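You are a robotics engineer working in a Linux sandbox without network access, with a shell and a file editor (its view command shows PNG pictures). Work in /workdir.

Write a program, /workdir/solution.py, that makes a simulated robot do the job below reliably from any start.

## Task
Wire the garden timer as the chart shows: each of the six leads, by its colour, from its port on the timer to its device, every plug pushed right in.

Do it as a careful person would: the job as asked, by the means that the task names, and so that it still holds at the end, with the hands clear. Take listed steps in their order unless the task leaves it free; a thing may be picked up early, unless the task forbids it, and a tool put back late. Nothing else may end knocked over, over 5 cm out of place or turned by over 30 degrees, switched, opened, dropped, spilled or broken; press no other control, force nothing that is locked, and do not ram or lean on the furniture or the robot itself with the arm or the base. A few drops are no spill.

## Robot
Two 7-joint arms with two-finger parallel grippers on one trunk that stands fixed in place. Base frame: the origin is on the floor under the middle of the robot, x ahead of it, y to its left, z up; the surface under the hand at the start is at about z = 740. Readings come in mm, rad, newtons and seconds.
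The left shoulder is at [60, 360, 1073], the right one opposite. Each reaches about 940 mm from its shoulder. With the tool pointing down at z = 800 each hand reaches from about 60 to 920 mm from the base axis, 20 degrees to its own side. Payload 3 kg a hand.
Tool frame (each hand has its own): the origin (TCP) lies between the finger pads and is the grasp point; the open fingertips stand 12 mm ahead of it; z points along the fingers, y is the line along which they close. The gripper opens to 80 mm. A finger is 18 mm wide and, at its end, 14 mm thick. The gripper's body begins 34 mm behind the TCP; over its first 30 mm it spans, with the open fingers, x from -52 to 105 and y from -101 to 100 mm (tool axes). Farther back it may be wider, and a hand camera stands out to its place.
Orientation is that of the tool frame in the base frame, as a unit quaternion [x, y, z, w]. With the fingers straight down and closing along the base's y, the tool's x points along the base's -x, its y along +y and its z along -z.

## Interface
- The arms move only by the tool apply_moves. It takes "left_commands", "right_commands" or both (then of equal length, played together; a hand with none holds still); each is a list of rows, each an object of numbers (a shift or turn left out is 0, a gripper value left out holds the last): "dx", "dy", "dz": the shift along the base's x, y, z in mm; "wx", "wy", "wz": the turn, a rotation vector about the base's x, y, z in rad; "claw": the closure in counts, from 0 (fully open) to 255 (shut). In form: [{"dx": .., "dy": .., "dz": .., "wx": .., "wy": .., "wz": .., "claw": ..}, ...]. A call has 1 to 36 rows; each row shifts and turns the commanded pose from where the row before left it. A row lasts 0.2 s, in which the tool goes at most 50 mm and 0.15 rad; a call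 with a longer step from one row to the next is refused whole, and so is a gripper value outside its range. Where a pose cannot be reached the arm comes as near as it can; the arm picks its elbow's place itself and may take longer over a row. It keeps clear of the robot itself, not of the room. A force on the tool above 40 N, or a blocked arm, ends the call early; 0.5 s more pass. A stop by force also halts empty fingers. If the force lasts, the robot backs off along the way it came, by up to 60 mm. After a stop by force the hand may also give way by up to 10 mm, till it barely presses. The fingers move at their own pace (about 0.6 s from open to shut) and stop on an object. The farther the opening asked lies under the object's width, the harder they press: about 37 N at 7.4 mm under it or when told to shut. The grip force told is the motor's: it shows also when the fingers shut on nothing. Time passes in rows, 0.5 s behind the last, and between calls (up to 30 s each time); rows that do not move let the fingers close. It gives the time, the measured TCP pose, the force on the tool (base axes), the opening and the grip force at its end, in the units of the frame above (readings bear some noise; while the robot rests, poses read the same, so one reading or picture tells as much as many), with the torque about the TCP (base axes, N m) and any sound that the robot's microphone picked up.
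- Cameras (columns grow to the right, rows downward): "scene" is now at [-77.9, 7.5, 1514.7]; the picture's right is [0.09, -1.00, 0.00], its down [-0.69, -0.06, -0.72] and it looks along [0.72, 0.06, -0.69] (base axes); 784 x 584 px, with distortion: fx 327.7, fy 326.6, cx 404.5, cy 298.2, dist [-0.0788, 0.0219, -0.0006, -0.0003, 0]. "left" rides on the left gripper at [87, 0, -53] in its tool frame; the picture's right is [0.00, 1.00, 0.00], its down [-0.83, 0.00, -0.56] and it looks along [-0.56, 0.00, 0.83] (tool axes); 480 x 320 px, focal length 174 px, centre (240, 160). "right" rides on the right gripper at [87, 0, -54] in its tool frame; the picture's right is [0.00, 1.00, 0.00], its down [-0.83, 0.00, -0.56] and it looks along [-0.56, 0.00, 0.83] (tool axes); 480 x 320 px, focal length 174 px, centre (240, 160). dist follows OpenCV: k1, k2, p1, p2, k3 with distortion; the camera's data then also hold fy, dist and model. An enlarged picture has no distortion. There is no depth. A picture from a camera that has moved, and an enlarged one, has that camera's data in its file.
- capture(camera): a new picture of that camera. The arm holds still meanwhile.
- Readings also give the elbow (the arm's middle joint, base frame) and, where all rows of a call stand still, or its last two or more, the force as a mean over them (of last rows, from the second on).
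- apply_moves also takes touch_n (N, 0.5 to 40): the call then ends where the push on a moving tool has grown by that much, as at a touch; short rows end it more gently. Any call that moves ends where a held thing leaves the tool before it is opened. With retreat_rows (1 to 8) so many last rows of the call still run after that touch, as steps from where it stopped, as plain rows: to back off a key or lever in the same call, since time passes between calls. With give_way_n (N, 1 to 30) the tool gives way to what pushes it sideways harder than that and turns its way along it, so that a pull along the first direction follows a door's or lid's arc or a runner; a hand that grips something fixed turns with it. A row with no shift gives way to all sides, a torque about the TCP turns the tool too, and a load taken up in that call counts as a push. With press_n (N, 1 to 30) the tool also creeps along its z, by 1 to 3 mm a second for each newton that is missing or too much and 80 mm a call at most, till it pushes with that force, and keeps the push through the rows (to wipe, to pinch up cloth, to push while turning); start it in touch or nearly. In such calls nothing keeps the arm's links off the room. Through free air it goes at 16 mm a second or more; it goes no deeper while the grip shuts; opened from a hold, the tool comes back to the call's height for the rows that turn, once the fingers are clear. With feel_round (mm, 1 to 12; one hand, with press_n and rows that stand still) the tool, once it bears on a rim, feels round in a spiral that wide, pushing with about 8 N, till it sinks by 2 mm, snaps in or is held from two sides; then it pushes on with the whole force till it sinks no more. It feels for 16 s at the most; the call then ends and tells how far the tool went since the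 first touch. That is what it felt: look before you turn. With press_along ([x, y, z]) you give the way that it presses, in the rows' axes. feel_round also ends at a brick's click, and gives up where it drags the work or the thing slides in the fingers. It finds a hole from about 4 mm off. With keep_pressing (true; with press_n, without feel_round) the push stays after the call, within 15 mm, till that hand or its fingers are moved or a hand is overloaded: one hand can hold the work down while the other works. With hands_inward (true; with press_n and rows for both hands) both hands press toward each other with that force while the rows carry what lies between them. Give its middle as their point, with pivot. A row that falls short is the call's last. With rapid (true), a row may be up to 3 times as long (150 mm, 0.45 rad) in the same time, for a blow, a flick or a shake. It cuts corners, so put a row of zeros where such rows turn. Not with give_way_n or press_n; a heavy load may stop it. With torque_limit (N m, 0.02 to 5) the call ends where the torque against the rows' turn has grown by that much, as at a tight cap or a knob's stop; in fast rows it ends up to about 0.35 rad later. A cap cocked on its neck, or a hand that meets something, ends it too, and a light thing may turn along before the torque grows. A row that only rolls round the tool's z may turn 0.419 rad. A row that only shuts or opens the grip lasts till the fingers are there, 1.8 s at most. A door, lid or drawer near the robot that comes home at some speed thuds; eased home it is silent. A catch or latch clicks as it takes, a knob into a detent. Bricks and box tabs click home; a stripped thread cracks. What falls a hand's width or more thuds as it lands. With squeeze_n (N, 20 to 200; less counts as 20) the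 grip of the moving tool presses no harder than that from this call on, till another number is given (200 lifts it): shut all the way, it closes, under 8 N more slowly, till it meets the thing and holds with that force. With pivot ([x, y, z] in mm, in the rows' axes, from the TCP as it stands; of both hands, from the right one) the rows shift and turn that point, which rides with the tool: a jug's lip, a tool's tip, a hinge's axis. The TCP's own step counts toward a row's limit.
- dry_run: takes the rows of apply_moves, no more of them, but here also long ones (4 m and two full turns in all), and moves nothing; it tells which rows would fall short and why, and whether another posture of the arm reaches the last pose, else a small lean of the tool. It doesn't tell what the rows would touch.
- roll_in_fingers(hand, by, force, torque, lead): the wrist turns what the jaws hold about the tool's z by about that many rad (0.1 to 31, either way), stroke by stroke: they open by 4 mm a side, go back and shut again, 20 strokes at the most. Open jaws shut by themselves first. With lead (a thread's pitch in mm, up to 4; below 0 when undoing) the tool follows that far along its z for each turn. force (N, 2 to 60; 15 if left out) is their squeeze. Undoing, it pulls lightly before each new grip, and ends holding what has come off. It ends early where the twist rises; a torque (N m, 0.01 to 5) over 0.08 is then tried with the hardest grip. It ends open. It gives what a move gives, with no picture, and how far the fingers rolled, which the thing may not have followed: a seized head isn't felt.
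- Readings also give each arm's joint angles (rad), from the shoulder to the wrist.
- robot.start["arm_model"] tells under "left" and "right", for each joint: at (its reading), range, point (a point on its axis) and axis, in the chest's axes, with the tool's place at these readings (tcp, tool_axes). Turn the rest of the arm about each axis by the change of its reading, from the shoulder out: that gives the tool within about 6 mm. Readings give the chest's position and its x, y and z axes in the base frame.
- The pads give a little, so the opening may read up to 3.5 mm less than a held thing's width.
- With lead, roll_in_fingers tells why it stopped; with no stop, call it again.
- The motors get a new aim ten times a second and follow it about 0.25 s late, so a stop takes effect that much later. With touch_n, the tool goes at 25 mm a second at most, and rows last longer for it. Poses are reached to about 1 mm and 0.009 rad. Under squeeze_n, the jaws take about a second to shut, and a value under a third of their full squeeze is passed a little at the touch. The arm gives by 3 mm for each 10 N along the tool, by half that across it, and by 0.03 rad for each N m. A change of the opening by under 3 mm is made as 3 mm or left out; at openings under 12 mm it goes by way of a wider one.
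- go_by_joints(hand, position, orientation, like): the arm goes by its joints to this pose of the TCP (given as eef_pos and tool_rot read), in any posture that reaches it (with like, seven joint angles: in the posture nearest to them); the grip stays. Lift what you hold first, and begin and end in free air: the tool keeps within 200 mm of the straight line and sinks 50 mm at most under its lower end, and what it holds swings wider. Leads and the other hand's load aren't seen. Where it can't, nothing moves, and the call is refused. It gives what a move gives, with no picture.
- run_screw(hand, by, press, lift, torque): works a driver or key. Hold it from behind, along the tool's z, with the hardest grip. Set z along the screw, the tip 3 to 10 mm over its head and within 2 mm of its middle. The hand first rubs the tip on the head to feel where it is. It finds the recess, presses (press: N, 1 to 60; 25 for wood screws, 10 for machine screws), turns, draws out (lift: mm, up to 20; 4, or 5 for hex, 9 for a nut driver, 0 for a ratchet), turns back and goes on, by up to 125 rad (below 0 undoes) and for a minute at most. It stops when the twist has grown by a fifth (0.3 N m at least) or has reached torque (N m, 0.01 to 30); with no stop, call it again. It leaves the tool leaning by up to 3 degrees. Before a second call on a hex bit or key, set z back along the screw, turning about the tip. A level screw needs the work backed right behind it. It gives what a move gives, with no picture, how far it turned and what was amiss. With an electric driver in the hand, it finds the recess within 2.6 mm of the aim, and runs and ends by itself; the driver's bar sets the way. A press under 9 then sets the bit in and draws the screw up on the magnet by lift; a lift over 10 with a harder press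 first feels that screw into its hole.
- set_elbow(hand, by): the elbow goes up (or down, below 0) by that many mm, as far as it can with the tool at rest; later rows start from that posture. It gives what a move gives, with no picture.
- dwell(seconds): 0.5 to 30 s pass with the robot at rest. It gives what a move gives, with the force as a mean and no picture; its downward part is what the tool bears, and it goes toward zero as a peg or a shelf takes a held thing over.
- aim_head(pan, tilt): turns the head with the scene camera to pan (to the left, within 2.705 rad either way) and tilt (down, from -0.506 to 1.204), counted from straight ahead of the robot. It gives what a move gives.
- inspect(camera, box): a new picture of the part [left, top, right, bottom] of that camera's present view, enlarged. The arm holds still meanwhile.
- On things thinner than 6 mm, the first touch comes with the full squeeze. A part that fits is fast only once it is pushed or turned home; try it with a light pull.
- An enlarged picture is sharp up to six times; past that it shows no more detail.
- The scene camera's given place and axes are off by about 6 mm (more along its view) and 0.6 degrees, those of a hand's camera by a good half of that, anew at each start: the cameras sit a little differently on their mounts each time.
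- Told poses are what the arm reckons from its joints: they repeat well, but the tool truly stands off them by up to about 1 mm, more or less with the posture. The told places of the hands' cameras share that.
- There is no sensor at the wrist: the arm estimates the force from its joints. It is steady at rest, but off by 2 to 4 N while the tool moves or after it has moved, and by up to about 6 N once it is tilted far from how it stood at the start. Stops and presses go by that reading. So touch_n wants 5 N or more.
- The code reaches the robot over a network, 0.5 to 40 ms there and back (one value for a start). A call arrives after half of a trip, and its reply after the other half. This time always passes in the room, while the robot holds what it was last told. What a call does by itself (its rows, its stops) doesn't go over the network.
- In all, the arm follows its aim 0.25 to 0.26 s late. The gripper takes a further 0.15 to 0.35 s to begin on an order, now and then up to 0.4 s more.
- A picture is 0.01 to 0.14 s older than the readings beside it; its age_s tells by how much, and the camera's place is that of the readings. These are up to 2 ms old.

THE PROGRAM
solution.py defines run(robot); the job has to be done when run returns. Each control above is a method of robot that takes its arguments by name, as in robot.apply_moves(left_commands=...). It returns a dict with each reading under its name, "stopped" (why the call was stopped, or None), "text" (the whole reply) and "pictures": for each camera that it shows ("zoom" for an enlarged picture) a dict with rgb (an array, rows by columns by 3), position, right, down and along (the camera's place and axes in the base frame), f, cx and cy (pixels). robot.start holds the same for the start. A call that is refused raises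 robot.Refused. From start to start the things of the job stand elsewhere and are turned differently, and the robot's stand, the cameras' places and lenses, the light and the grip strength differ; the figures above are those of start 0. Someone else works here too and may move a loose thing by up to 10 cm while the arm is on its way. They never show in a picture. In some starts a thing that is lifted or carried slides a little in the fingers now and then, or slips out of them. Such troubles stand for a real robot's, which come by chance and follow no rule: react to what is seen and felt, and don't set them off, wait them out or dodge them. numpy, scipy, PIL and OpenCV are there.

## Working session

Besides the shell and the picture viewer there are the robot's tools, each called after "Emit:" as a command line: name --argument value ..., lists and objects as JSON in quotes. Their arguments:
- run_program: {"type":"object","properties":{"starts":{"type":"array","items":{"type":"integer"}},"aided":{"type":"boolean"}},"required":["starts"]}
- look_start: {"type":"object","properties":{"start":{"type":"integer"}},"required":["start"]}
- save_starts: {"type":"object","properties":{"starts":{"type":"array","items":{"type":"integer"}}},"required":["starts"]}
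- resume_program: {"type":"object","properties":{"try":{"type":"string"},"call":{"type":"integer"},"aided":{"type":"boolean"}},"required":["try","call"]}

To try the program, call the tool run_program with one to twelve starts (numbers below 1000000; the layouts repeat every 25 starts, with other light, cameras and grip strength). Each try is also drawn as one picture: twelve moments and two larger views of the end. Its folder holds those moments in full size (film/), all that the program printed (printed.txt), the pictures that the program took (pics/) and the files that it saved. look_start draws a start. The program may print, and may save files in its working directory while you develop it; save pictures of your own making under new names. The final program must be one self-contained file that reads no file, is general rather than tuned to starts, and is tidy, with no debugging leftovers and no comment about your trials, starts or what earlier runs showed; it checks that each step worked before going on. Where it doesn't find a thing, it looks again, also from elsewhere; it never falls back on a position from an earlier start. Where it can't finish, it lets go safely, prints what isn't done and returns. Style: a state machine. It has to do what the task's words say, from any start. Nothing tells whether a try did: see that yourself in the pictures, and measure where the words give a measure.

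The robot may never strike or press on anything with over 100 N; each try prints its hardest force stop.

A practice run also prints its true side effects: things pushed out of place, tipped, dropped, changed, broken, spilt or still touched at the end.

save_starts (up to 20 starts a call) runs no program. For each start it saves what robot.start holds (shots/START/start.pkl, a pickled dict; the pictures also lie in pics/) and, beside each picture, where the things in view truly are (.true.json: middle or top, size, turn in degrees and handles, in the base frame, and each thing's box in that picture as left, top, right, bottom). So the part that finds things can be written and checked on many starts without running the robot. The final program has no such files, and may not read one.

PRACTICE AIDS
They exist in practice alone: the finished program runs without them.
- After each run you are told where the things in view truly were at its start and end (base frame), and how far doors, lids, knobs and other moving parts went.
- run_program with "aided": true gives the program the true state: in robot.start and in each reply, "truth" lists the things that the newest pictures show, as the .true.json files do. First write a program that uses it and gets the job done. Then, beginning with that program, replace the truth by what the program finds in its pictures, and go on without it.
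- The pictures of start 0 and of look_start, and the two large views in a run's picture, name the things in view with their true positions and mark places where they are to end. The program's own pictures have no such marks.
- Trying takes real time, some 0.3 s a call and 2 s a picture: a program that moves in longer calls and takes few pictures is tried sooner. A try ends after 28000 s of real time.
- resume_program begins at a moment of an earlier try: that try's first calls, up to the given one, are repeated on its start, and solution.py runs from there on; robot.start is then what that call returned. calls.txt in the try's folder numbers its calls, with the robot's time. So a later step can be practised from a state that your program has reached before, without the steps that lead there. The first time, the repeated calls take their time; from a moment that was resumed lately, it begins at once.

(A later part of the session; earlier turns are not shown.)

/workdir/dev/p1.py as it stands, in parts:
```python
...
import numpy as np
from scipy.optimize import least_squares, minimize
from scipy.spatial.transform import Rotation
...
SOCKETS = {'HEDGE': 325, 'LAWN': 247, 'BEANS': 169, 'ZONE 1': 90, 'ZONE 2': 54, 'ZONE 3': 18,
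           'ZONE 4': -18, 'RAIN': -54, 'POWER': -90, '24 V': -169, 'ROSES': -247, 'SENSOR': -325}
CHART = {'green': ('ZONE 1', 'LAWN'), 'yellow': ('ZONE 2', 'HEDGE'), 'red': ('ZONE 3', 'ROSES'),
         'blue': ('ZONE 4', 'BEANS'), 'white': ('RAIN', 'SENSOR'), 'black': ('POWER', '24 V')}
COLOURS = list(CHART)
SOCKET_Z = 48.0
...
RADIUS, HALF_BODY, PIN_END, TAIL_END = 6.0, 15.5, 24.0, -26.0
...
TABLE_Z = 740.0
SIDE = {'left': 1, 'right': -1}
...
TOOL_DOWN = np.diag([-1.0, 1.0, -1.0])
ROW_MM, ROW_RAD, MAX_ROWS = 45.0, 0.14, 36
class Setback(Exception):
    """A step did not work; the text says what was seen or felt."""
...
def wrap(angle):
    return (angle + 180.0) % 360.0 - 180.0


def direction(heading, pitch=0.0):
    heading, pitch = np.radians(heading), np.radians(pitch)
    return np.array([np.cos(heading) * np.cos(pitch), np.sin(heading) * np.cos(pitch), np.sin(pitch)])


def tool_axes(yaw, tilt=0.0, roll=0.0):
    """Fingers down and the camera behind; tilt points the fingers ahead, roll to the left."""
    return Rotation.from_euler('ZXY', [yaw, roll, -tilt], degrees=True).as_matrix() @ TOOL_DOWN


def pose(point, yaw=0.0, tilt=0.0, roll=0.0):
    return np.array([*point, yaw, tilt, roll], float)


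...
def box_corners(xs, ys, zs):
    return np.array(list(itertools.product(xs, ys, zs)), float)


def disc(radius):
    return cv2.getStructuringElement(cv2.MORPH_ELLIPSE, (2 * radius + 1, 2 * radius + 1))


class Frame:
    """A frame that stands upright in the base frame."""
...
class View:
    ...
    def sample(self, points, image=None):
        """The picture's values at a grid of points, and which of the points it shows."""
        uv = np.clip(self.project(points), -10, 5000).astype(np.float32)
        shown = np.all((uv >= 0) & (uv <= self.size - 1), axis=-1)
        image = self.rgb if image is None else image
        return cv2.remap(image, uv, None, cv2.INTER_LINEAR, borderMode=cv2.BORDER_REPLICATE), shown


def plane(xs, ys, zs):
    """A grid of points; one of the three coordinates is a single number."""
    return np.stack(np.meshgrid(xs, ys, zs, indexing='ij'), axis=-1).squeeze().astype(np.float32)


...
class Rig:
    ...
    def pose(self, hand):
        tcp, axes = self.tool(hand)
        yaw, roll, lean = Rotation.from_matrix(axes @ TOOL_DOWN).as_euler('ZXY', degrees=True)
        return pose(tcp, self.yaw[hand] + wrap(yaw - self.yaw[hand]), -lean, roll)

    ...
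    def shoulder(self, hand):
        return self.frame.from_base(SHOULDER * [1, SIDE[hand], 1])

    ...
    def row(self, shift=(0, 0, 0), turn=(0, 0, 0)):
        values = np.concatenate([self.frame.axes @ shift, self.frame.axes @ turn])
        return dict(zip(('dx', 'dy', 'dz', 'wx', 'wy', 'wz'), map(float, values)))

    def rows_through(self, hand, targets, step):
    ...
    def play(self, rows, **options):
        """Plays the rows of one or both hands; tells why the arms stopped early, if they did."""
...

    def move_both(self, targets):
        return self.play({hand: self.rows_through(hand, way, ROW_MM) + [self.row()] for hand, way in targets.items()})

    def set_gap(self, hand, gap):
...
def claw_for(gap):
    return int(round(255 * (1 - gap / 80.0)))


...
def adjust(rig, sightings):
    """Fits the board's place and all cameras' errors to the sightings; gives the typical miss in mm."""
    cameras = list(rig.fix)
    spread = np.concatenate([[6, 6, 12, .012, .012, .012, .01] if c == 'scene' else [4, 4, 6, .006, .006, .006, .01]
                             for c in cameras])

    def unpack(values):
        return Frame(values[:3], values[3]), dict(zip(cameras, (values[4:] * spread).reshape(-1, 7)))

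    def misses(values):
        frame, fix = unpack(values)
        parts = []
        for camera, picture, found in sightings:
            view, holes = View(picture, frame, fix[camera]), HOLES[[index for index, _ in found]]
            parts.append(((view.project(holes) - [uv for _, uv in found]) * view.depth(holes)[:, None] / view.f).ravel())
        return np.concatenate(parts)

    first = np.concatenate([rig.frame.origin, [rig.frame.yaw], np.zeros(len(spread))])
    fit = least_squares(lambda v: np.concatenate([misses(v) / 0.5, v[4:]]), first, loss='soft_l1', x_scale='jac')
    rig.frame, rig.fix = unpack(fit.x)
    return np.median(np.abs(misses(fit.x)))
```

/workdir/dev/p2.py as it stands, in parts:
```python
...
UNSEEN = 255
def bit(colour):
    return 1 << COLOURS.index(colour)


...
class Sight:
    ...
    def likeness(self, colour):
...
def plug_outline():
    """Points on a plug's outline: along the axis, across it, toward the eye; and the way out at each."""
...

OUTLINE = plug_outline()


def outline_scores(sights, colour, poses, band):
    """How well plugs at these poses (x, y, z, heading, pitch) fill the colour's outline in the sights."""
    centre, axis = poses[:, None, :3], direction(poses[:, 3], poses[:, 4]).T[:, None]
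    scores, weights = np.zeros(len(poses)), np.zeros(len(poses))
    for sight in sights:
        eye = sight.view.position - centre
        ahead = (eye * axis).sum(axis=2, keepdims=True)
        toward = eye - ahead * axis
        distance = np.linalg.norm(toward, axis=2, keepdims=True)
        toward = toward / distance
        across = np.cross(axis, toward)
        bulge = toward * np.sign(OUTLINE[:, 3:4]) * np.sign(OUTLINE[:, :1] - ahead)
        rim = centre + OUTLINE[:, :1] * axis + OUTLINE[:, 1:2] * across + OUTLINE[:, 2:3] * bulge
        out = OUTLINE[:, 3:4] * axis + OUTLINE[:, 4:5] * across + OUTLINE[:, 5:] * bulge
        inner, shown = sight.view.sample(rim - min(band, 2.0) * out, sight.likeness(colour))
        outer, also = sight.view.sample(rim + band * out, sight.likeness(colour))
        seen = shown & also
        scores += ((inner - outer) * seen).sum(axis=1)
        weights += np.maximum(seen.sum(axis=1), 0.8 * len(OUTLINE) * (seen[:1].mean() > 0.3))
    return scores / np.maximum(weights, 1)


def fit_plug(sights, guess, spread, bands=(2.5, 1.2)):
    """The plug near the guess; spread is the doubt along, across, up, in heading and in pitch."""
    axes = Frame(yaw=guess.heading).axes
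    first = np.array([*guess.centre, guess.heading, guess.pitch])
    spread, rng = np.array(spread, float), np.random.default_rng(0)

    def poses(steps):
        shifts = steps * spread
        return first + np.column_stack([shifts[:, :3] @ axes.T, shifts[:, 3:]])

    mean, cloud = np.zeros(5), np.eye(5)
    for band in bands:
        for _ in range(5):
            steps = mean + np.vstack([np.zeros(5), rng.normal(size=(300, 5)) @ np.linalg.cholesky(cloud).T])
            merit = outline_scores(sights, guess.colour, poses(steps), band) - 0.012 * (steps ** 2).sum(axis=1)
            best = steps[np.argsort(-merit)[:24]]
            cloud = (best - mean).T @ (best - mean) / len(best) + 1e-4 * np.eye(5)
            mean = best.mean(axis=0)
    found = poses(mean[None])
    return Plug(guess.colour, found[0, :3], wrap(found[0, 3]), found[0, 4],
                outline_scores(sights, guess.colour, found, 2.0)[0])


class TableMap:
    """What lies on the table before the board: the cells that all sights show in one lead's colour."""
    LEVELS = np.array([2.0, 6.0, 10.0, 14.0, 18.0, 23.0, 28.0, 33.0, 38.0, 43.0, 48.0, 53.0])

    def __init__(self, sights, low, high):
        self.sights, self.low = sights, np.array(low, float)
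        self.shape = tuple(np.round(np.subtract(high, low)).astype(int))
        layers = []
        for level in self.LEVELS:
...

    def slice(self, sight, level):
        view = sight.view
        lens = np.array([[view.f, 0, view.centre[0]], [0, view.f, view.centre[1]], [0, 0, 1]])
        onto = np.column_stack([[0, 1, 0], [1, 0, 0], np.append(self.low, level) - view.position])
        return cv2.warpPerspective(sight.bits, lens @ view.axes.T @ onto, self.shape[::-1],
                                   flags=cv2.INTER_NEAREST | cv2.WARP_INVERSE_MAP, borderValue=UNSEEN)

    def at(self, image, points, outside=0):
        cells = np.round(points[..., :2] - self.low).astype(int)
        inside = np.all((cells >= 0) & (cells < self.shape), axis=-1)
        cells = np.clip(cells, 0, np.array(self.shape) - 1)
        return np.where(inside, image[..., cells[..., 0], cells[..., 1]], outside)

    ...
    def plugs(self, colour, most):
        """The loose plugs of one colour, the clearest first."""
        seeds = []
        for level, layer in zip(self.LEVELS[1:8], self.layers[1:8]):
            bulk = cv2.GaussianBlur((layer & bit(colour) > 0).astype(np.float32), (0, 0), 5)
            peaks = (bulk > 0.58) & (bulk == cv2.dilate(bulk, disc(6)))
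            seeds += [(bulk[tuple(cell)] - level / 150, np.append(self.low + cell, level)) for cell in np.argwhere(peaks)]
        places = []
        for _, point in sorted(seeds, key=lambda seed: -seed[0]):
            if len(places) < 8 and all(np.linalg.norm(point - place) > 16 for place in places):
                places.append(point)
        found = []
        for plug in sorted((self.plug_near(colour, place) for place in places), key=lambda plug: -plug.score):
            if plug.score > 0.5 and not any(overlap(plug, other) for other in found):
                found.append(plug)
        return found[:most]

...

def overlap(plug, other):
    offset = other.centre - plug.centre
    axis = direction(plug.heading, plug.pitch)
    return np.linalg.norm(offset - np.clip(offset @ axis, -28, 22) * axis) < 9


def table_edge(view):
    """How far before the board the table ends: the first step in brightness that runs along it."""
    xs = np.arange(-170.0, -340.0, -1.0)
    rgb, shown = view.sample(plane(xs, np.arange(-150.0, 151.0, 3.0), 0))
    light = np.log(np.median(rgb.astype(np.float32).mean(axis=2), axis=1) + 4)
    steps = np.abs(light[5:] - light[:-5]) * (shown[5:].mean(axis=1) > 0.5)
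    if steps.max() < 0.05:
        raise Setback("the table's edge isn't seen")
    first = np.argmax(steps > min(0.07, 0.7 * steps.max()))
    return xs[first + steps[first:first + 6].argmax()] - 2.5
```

View /workdir/dev/v/a.png

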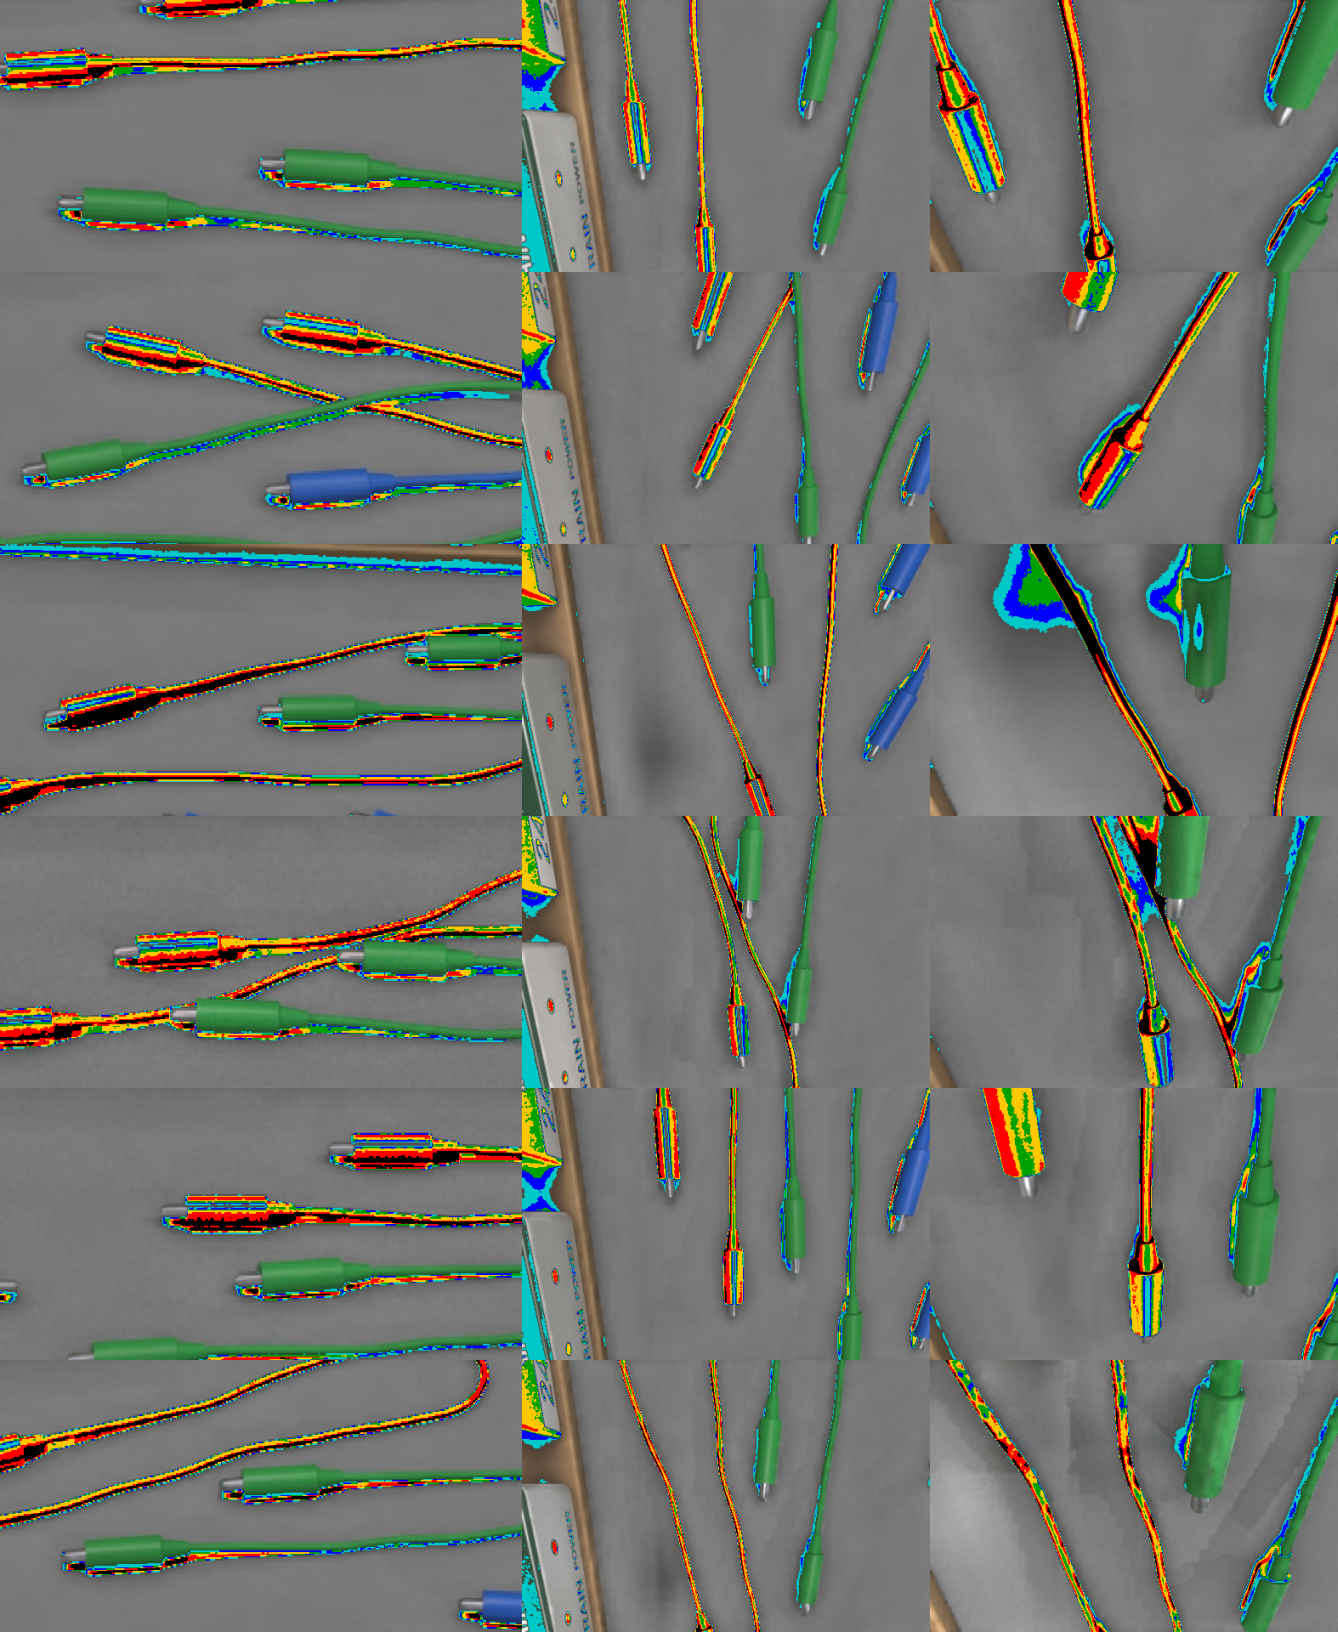

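```bash
cd /workdir/dev && python - <<'E'
import re
s=open('p1.py').read()
s=s.replace('''    def move_both(self, targets):
        return self.play({hand: self.rows_through(hand, way, ROW_MM) + [self.row()] for hand, way in targets.items()})
''','''    def move_both(self, ways, gap=None):
        rows = {hand: self.rows_through(hand, way, ROW_MM) + [self.row()] for hand, way in ways.items()}
        if gap is not None:
            for own in rows.values():
                own[0]['claw'] = claw_for(gap)
        if self.play(rows):
            raise Setback('an arm was stopped on its way: ' + self.reading['stopped'])

    def shift(self, hand, by, step, rest=1, **options):
        """Moves the commanded place, which under load differs from the measured one."""
        count = max(1, int(np.ceil(np.linalg.norm(by) / step)))
        return self.play({hand: [self.row(np.array(by) / count)] * count + [self.row()] * rest}, **options)

    def miss(self, hand, target):
        """How far the hand is from a pose; a degree counts like a millimetre."""
        return np.linalg.norm(self.pose(hand) - target)
''')
s=s.replace('''    fit = least_squares(lambda v: np.concatenate([misses(v) / 0.5, v[4:]]), first, loss='soft_l1', x_scale='jac')
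''','''    fit = least_squares(lambda v: np.concatenate([misses(v) / 0.5, v[4:], [v[2] - TABLE_Z]]), first,
                        loss='soft_l1', x_scale='jac')
''')
s=s.replace("from scipy.optimize import least_squares, minimize","from scipy.optimize import least_squares")
open('p1.py','w').write(s)

s=open('p2.py').read()
a=s.index('def outline_scores'); b=s.index('def fit_plug')
s=s[:a]+'''def outline_scores(sights, colour, poses, band, outline=OUTLINE):
    """How well plugs at these poses (x, y, z, heading, pitch) fill the colour's outline in the sights."""
    centre, axis = poses[:, None, :3], direction(poses[:, 3], poses[:, 4]).T[:, None]
    scores, weights = np.zeros(len(poses)), np.zeros(len(poses))
    for sight in sights:
        eye = sight.view.position - centre
        ahead = (eye * axis).sum(axis=2, keepdims=True)
        toward = eye - ahead * axis
        toward = toward / np.linalg.norm(toward, axis=2, keepdims=True)
        across = np.cross(axis, toward)
        bulge = toward * np.sign(outline[:, 3:4]) * np.sign(outline[:, :1] - ahead)
        rim = centre + outline[:, :1] * axis + outline[:, 1:2] * across + outline[:, 2:3] * bulge
        out = outline[:, 3:4] * axis + outline[:, 4:5] * across + outline[:, 5:] * bulge
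        inner, shown = sight.view.sample(rim - min(band, 2.0) * out, sight.likeness(colour))
        outer, also = sight.view.sample(rim + band * out, sight.likeness(colour))
        seen = shown & also
        scores += ((inner - outer) * seen).sum(axis=1)
        weights += np.maximum(seen.sum(axis=1), 0.8 * len(outline) * (seen[:1].mean() > 0.3))
    return scores / np.maximum(weights, 1)


'''+s[b:]
s=s.replace('''OUTLINE = plug_outline()
''','''OUTLINE = plug_outline()
REAR_OUTLINE = OUTLINE[(OUTLINE[:, 0] < -9) & (OUTLINE[:, 0] > -31)]
''')
a=s.index('class TableMap'); b=s.index('    def slice(self')
s=s[:a]+'''def seen_in_socket(sights, colour, y):
    """How clearly the sights show a plug of this colour in the socket at y, and how far it stands out."""
    outs = np.arange(-3.0, 9.1, 0.25)
    poses = np.array([[-HALF_BODY - out, y + side, SOCKET_Z, 0, 0] for out in outs for side in (-1, -0.5, 0, 0.5, 1)])
    scores = outline_scores(sights, colour, poses, 1.5, REAR_OUTLINE).reshape(len(outs), -1).max(axis=1)
    return scores.max(), outs[scores.argmax()]


class TableMap:
    """What lies before the board, level by level: the cells that the cameras agree to see in a lead's colour."""
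    LEVELS = np.array([2.0, 6.0, 10.0, 14.0, 18.0, 23.0, 28.0, 33.0, 38.0, 43.0, 48.0, 53.0])

    def __init__(self, sights, low, high):
        self.sights, self.low = sights, np.array(low, float)
        self.shape = tuple(np.round(np.subtract(high, low)).astype(int))
        eyes = {}
        for sight in sights:
            eyes.setdefault(tuple(np.round(sight.view.position)), []).append(sight)
        self.layers = np.array([self.carve(eyes.values(), level) for level in self.LEVELS])
        lit = np.bitwise_or.reduce(self.layers[:3]) & ~np.uint8(bit('black'))
        self.solid = self.layers.copy()
        self.solid[:2, cv2.dilate(lit, disc(4)) > 0] &= ~np.uint8(bit('black'))

    def carve(self, eyes, level):
        """A cell has a colour if no eye sees bare table through it and two see that colour."""
        slices = np.array([np.bitwise_and.reduce([self.slice(sight, level) for sight in eye]) for eye in eyes])
        seeing = slices != UNSEEN
        needed = np.clip(seeing.sum(axis=0), 1 if level < 8 else 2, 2)
        layer = sum((((slices & bit(colour) > 0) & seeing).sum(axis=0) >= needed) * bit(colour) for colour in COLOURS)
        return (layer * slices.all(axis=0)).astype(np.uint8)

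'''+s[b:]
a=s.index('def table_edge')
s=s[:a]+'''def table_edge(views):
    """How far before the board the table ends: the first step in brightness that runs all along it."""
    xs = np.arange(-150.0, -350.0, -1.0)
    grid = plane(xs, np.arange(-450.0, 451.0, 3.0), 0)
    steps = []
    for view in views:
        rgb, shown = view.sample(grid)
        light = np.log(rgb.astype(np.float32).mean(axis=2) + 4)
        steps.append(np.where(shown[5:] & shown[:-5], np.abs(light[5:] - light[:-5]), 0))
    steps = np.percentile(np.max(steps, axis=0), 25, axis=1)
    if steps.max() < 0.06:
        raise Setback("the table's edge isn't seen")
    first = np.argmax(steps > 0.06)
    return xs[first + steps[first:first + 6].argmax()] - 2.5
'''
s=s.replace('''        for level, layer in zip(self.LEVELS[1:8], self.layers[1:8]):''','''        for level, layer in zip(self.LEVELS[1:9], self.layers[1:9]):''')
s=s.replace('''

def overlap(plug, other):''','''
    def trace(self, colour, start, heading):
        """Follows a cable from a point on; gives x, y and heading at every 5 mm of it."""
        own = cv2.GaussianBlur(self.cells(colour).astype(np.float32), (0, 0), 1.5)
        crossed = np.any(self.layers, axis=0) & ~self.cells(colour)
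        gain = own + 0.3 * crossed - 0.4
        turns = np.arange(-24.0, 25.0, 6.0)
        paths, merits = np.array([[[*start[:2], heading]]]), np.zeros(1)
        best, best_merit = paths[0], 0.0
        for _ in range(85):
            headings = (paths[:, -1, 2:] + turns).ravel()
            ends = np.repeat(paths[:, -1, :2], len(turns), axis=0) + 5 * direction(headings, 0 * headings).T[:, :2]
            merits = (merits[:, None] - (turns / 45) ** 2).ravel() + self.at(gain, ends, -0.4)
            order = np.argsort(-merits)
            _, distinct = np.unique(np.round(np.column_stack([ends / 2, headings / 10])[order]), axis=0, return_index=True)
            kept = order[np.sort(distinct)[:80]]
            steps = np.column_stack([ends, headings])[kept]
            paths, merits = np.concatenate([paths[kept // len(turns)], steps[:, None]], axis=1), merits[kept]
            if merits[0] > best_merit:
                best, best_merit = paths[0], merits[0]
            if merits[0] < best_merit - 3:
                break
        return best

    def height(self, colour, point):
        """The height of a lead where it passes over a point; None if it doesn't."""
        weights = (self.at(self.layers, np.append(point[:2], 0) + plane((-1, 0, 1), (-1, 0, 1), 0)) & bit(colour) > 0)
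        weights = weights.sum(axis=(1, 2))
        if not weights.any():
            return None
        run = np.convolve(weights, [1, 1, 1], 'same').argmax()
        near = np.abs(np.arange(len(weights)) - run) <= 2
        return np.average(self.LEVELS[near], weights=weights[near])


def overlap(plug, other):''')
open('p2.py','w').write(s)
E
cat > p3.py <<'E'


# ---------------------------------------------------------------- planning a grip

Hold = namedtuple('Hold', 'offset lean')  # a plug's middle in the tool's frame, and the tool's tilt when it is level
Grip = namedtuple('Grip', 'cost hand pose opening hold direct')
BLOCKED = 6.0  # a cost from which a grip isn't worth trying
RELAY = 2.5  # the cost of laying a plug down to take it anew


def hand_points():
    """Points on the parts of the hand that can come near the board, in the tool's frame."""
    palm = box_corners((-22, 0, 22), np.linspace(-101, 101, 41), (-34,))
    boxes = [box_corners((-52, -28), (-18, 0, 18), (-46,)), box_corners((93,), (-18, -9, 0, 9, 18), (-48,)),
             box_corners((102,), (-18, 0, 18), (-60,)), box_corners((112,), (-18, 0, 18), (-72,))]
    knuckles = box_corners((-10, 10), (-36, -30, 30, 36), (-18,))
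    tips = box_corners((-9, 0, 9), (-23, -16, -9, 9, 16, 23), (12,))
    return np.vstack([palm, *boxes, knuckles]), tips


UPPER_HAND, FINGERTIPS = hand_points()


def fixed_height(points, plugged):
    """The height of the board, of what stands on it and of the plugs in it, with a margin all round."""
    x, y = points[..., 0], points[..., 1]
    devices = np.where(x > 56, 114, np.interp(x, (28, 56), (63, 88)))
    timer = np.where(x > 50, 78, 63)
    height = np.where(x > -3, np.where(np.abs(y) < 125, timer, devices), np.where(x > -12, 12, -1.0))
    height = np.where(np.abs(y) < 380, height, -1.0)
    for place in plugged:
        height = np.maximum(height, np.where((x > -45) & (np.abs(y - place) < 8.5), SOCKET_Z + RADIUS + 1, -1.0))
    return height


def axes_of(poses):
    return tool_axes(*poses[:, 3:].T)


def headroom(poses, plugged):
    """How far each pose keeps the hand above the fixed things, and its upper part above the loose plugs."""
    upper, tips = (poses[:, None, :3] + part @ axes_of(poses).transpose(0, 2, 1) for part in (UPPER_HAND, FINGERTIPS))
    above = (upper[..., 2] - np.maximum(fixed_height(upper, plugged), 11)).min(axis=1)
    floor = fixed_height(tips, plugged)
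    return np.minimum(above, np.where(floor > 0, tips[..., 2] - floor, 99).min(axis=1))


def within_reach(rig, hand, poses):
    """The poses with their yaw as the wrist can turn to it, and which of them the arm reaches."""
    along_tool = axes_of(poses)[..., 2]
    arm = poses[:, :3] - 207 * along_tool - rig.shoulder(hand)
    along = (arm * along_tool).sum(axis=1)
    stretch = np.hypot(along, np.sqrt((arm ** 2).sum(axis=1) - along ** 2) - 88)
    easiest = np.degrees(np.arctan2(arm[:, 1], arm[:, 0])) - 45 * SIDE[hand]
    turned = poses.copy()
    turned[:, 3] = easiest + wrap(poses[:, 3] - easiest)
    return turned, (stretch < 700) & (np.abs(turned[:, 3] - easiest) < 146)


def holding(hold, centre, heading=0.0, roll=0.0):
    """The hand's pose that has the held plug level, with its middle at centre."""
    return pose(centre - tool_axes(heading, hold.lean, roll) @ hold.offset, heading, hold.lean, roll)


def seat(socket, out=0.0):
    return np.array([-HALF_BODY - out, SOCKETS[socket], SOCKET_Z])


def seating_roll(rig, hand, hold, socket, plugged):
    """The least roll with which this hand can push the plug home; None if it can't."""
    rolls = np.array([0, 5, 9]) * -SIDE[hand]
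    poses = np.array([holding(hold, seat(socket), roll=roll) for roll in rolls])
    pushed = poses + [4, 0, 0, 0, 0, 0]
    possible = within_reach(rig, hand, pushed)[1] & (headroom(poses, plugged) > 1.5)
    return rolls[possible][0] if possible.any() else None


def grip_poses(point, heading, pitch, leans, rolls, opening):
    """Poses that have a point between the pads as deep as the table allows, and how far the tips pass it."""
    poses = np.array([pose(point, heading, lean + pitch, roll) for lean in leans for roll in rolls])
    axes = axes_of(poses)
    tips = box_corners((-9, 9), (-opening / 2 - 14, opening / 2 + 14), (12,))
    lowest = -(axes[:, 2] @ tips.T).min(axis=1)
    depth = np.maximum((lowest - point[2]) / -axes[:, 2, 2], 5.0)
    poses[:, :3] -= depth[:, None] * axes[..., 2]
    return poses, 12 - depth


def clutter(table, colour, point, heading, width):
    """What is in the fingers' way, for each millimetre from 30 behind a point to 30 ahead: beside it and over it."""
    across = np.arange(-26.0, 26.1)
    cells = table.at(table.solid, point + plane(np.arange(-30.0, 30.1), across, 0) @ Frame(yaw=heading).axes.T)
    level = table.LEVELS[:, None, None] - point[2] + width / 2
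    middle = np.abs(across) <= width / 2 + 3
    cells = np.where(middle, cells & ~np.uint8(bit(colour)), cells) > 0
    low, high = (cells & (level <= 7)).any(axis=0), (cells & (level > 7)).any(axis=0)
    over = (cells & (level > width)).any(axis=0)
    beside = np.where(high, 0.05, 0.015 * low) * np.interp(np.abs(across), (0, 16, 26), (1, 1, 0.3))
    return beside[:, ~middle].sum(axis=1), over[:, middle].sum(axis=1)


def plug_grips(rig, table, plug, socket, plugged):
    """The ways to take a plug by its body, the best first."""
    beside, over = clutter(table, plug.colour, plug.centre, plug.heading, 2 * RADIUS)
    along = np.arange(-30, 31)
    axis = direction(plug.heading, plug.pitch)
    grips = []
    for place, (rolls, opening) in itertools.product((-3, -6, -9, 0), (((0,), 20), ((-18, -15, -12, -7, 7, 12, 15, 18), 17))):
        pads = np.abs(along - place) <= 11
        burden = np.where(pads, 0.2, np.where(along > place, 0.04 * (along < 22), 0.015))
        cost = beside[pads].sum() + (over * burden).sum() + 0.12 * abs(place + 3)
        poses, bites = grip_poses(plug.centre + place * axis, plug.heading, plug.pitch, (16, 8, 22, 0), rolls, opening)
        room = headroom(poses, plugged)
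        for hand in SIDE:
            turned, reached = within_reach(rig, hand, poses)
            for target, bite, clear in zip(*(values[reached & (room > 1)] for values in (turned, bites, room))):
                hold = Hold((plug.centre - target[:3]) @ tool_axes(*target[3:]), target[4] - plug.pitch)
                direct = bite > FIRM_BITE and seating_roll(rig, hand, hold, socket, plugged) is not None
                effort = np.linalg.norm(rig.shoulder(hand) - plug.centre) / 1000
                grips.append(Grip(cost + 0.07 * abs(target[5]) + 0.02 * abs(hold.lean - 14) + 0.2 * max(0, 4 - clear)
                                  + effort + (0 if direct else RELAY), hand, target, opening, hold, direct))
    return sorted(grips, key=lambda grip: grip.cost)


FIRM_BITE = 1.0


def cable_grips(rig, table, colour, spots, plugged):
    """The ways to pinch a cable; a spot is x, y, the heading toward the wanted plug, and the length up to that."""
    grips = []
    for x, y, heading, length in spots:
        height = table.height(colour, np.array([x, y]))
        if height is None:
            continue
        point = np.array([x, y, max(2.0, height - 2)])
        beside, over = clutter(table, colour, point, heading, 4.0)
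        cost = beside[19:42].sum() + 0.2 * over[19:42].sum() + length / 40 + point[2] / 20
        poses = np.vstack([grip_poses(point, heading + turn, 0, (8, 0), (0,), 14)[0] for turn in (0, 180)])
        room = headroom(poses, plugged)
        for hand in SIDE:
            turned, reached = within_reach(rig, hand, poses)
            for target in turned[reached & (room > 2)]:
                backward = abs(wrap(target[3] - heading)) > 90
                hold = Hold((point + length * direction(heading) - target[:3]) @ tool_axes(*target[3:]), target[4])
                effort = np.linalg.norm(rig.shoulder(hand) - point) / 1000
                grips.append(Grip(cost + effort + 0.5 * backward + 0.02 * (8 - target[4]), hand, target, 14, hold, False))
    return sorted(grips, key=lambda grip: grip.cost)


def free_spot(rig, table, edge, colour, hand, hold, roll, socket, plugged, avoid):
    """A pose that lays the held plug on a clear part of the table, in reach of a hand that can seat it."""
    others = np.any(table.solid & ~np.uint8(bit(colour)), axis=0)
    clear = cv2.distanceTransform((~others).astype(np.uint8), cv2.DIST_L2, 3)
    spots = plane(np.arange(edge + 35, -55, 8), np.arange(-440, 441, 10), RADIUS).reshape(-1, 3)
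    here = rig.pose(hand)
    usual = Hold(np.array([-3.0, 0, 8]), 16.0)
    takers = [taker for taker in SIDE if seating_roll(rig, taker, usual, socket, plugged) is not None]
    ends = [[-40, SOCKETS[other], 0] for other in CHART[colour] if other != socket and SOCKETS[other] in plugged]
    best, best_cost = None, np.inf
    for heading in range(-90, 91, 15):
        around = np.array([[-3, -14, 0], [-3, 14, 0], [14, 0, 0], [-20, 0, 0]]) @ Frame(yaw=heading).axes.T
        free = table.at(clear, spots[:, None] + around).min(axis=1)
        cost = 0.35 * np.maximum(0, 24 - free) + np.linalg.norm(spots[:, :2] - here[:2], axis=1) / 150
        cost += np.abs(spots[:, 1] - SOCKETS[socket]) / 400 + abs(heading) / 90 + abs(wrap(heading - here[3])) / 120
        cost += np.maximum(0, edge + 70 - spots[:, 0] + 30 * np.cos(np.radians(heading))) / 25
        for end in ends:
            cost += np.maximum(0, np.linalg.norm(spots - end, axis=1) - 300) / 10
        for place in avoid:
            cost += 3 * (np.linalg.norm(spots[:, :2] - place[:2], axis=1) < 25)
        shifts = np.hstack([spots, np.zeros_like(spots)])
        poses, reached = within_reach(rig, hand, holding(hold, np.zeros(3), heading, roll) + shifts)
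        again = holding(usual, np.zeros(3), heading) + shifts
        margins = [again + [*offset, 0, turn, 0, 0] for *offset, turn in ((20, 20, 15), (20, -20, -15))]
        retaken = np.any([np.all([within_reach(rig, taker, shifted)[1] for shifted in margins], axis=0)
                          for taker in takers], axis=0)
        order = np.flatnonzero(reached & retaken & (cost < best_cost))
        order = order[np.argsort(cost[order])][:300]
        if len(order):
            fits = np.min([headroom(tried[order], plugged) for tried in (poses, *margins)], axis=0) > 3
            if fits.any():
                best, best_cost = poses[order[fits][0]], cost[order[fits][0]]
    return best
E
python - <<'E'
s=open('/workdir/dev/p1.py').read()
s=s.replace("""    return Rotation.from_euler('ZXY', [yaw, roll, -tilt], degrees=True).as_matrix() @ TOOL_DOWN""","""    return Rotation.from_euler('ZXY', np.transpose([yaw, roll, -tilt]), degrees=True).as_matrix() @ TOOL_DOWN""")
open('/workdir/dev/p1.py','w').write(s)
E
```

```text
(no output)
```

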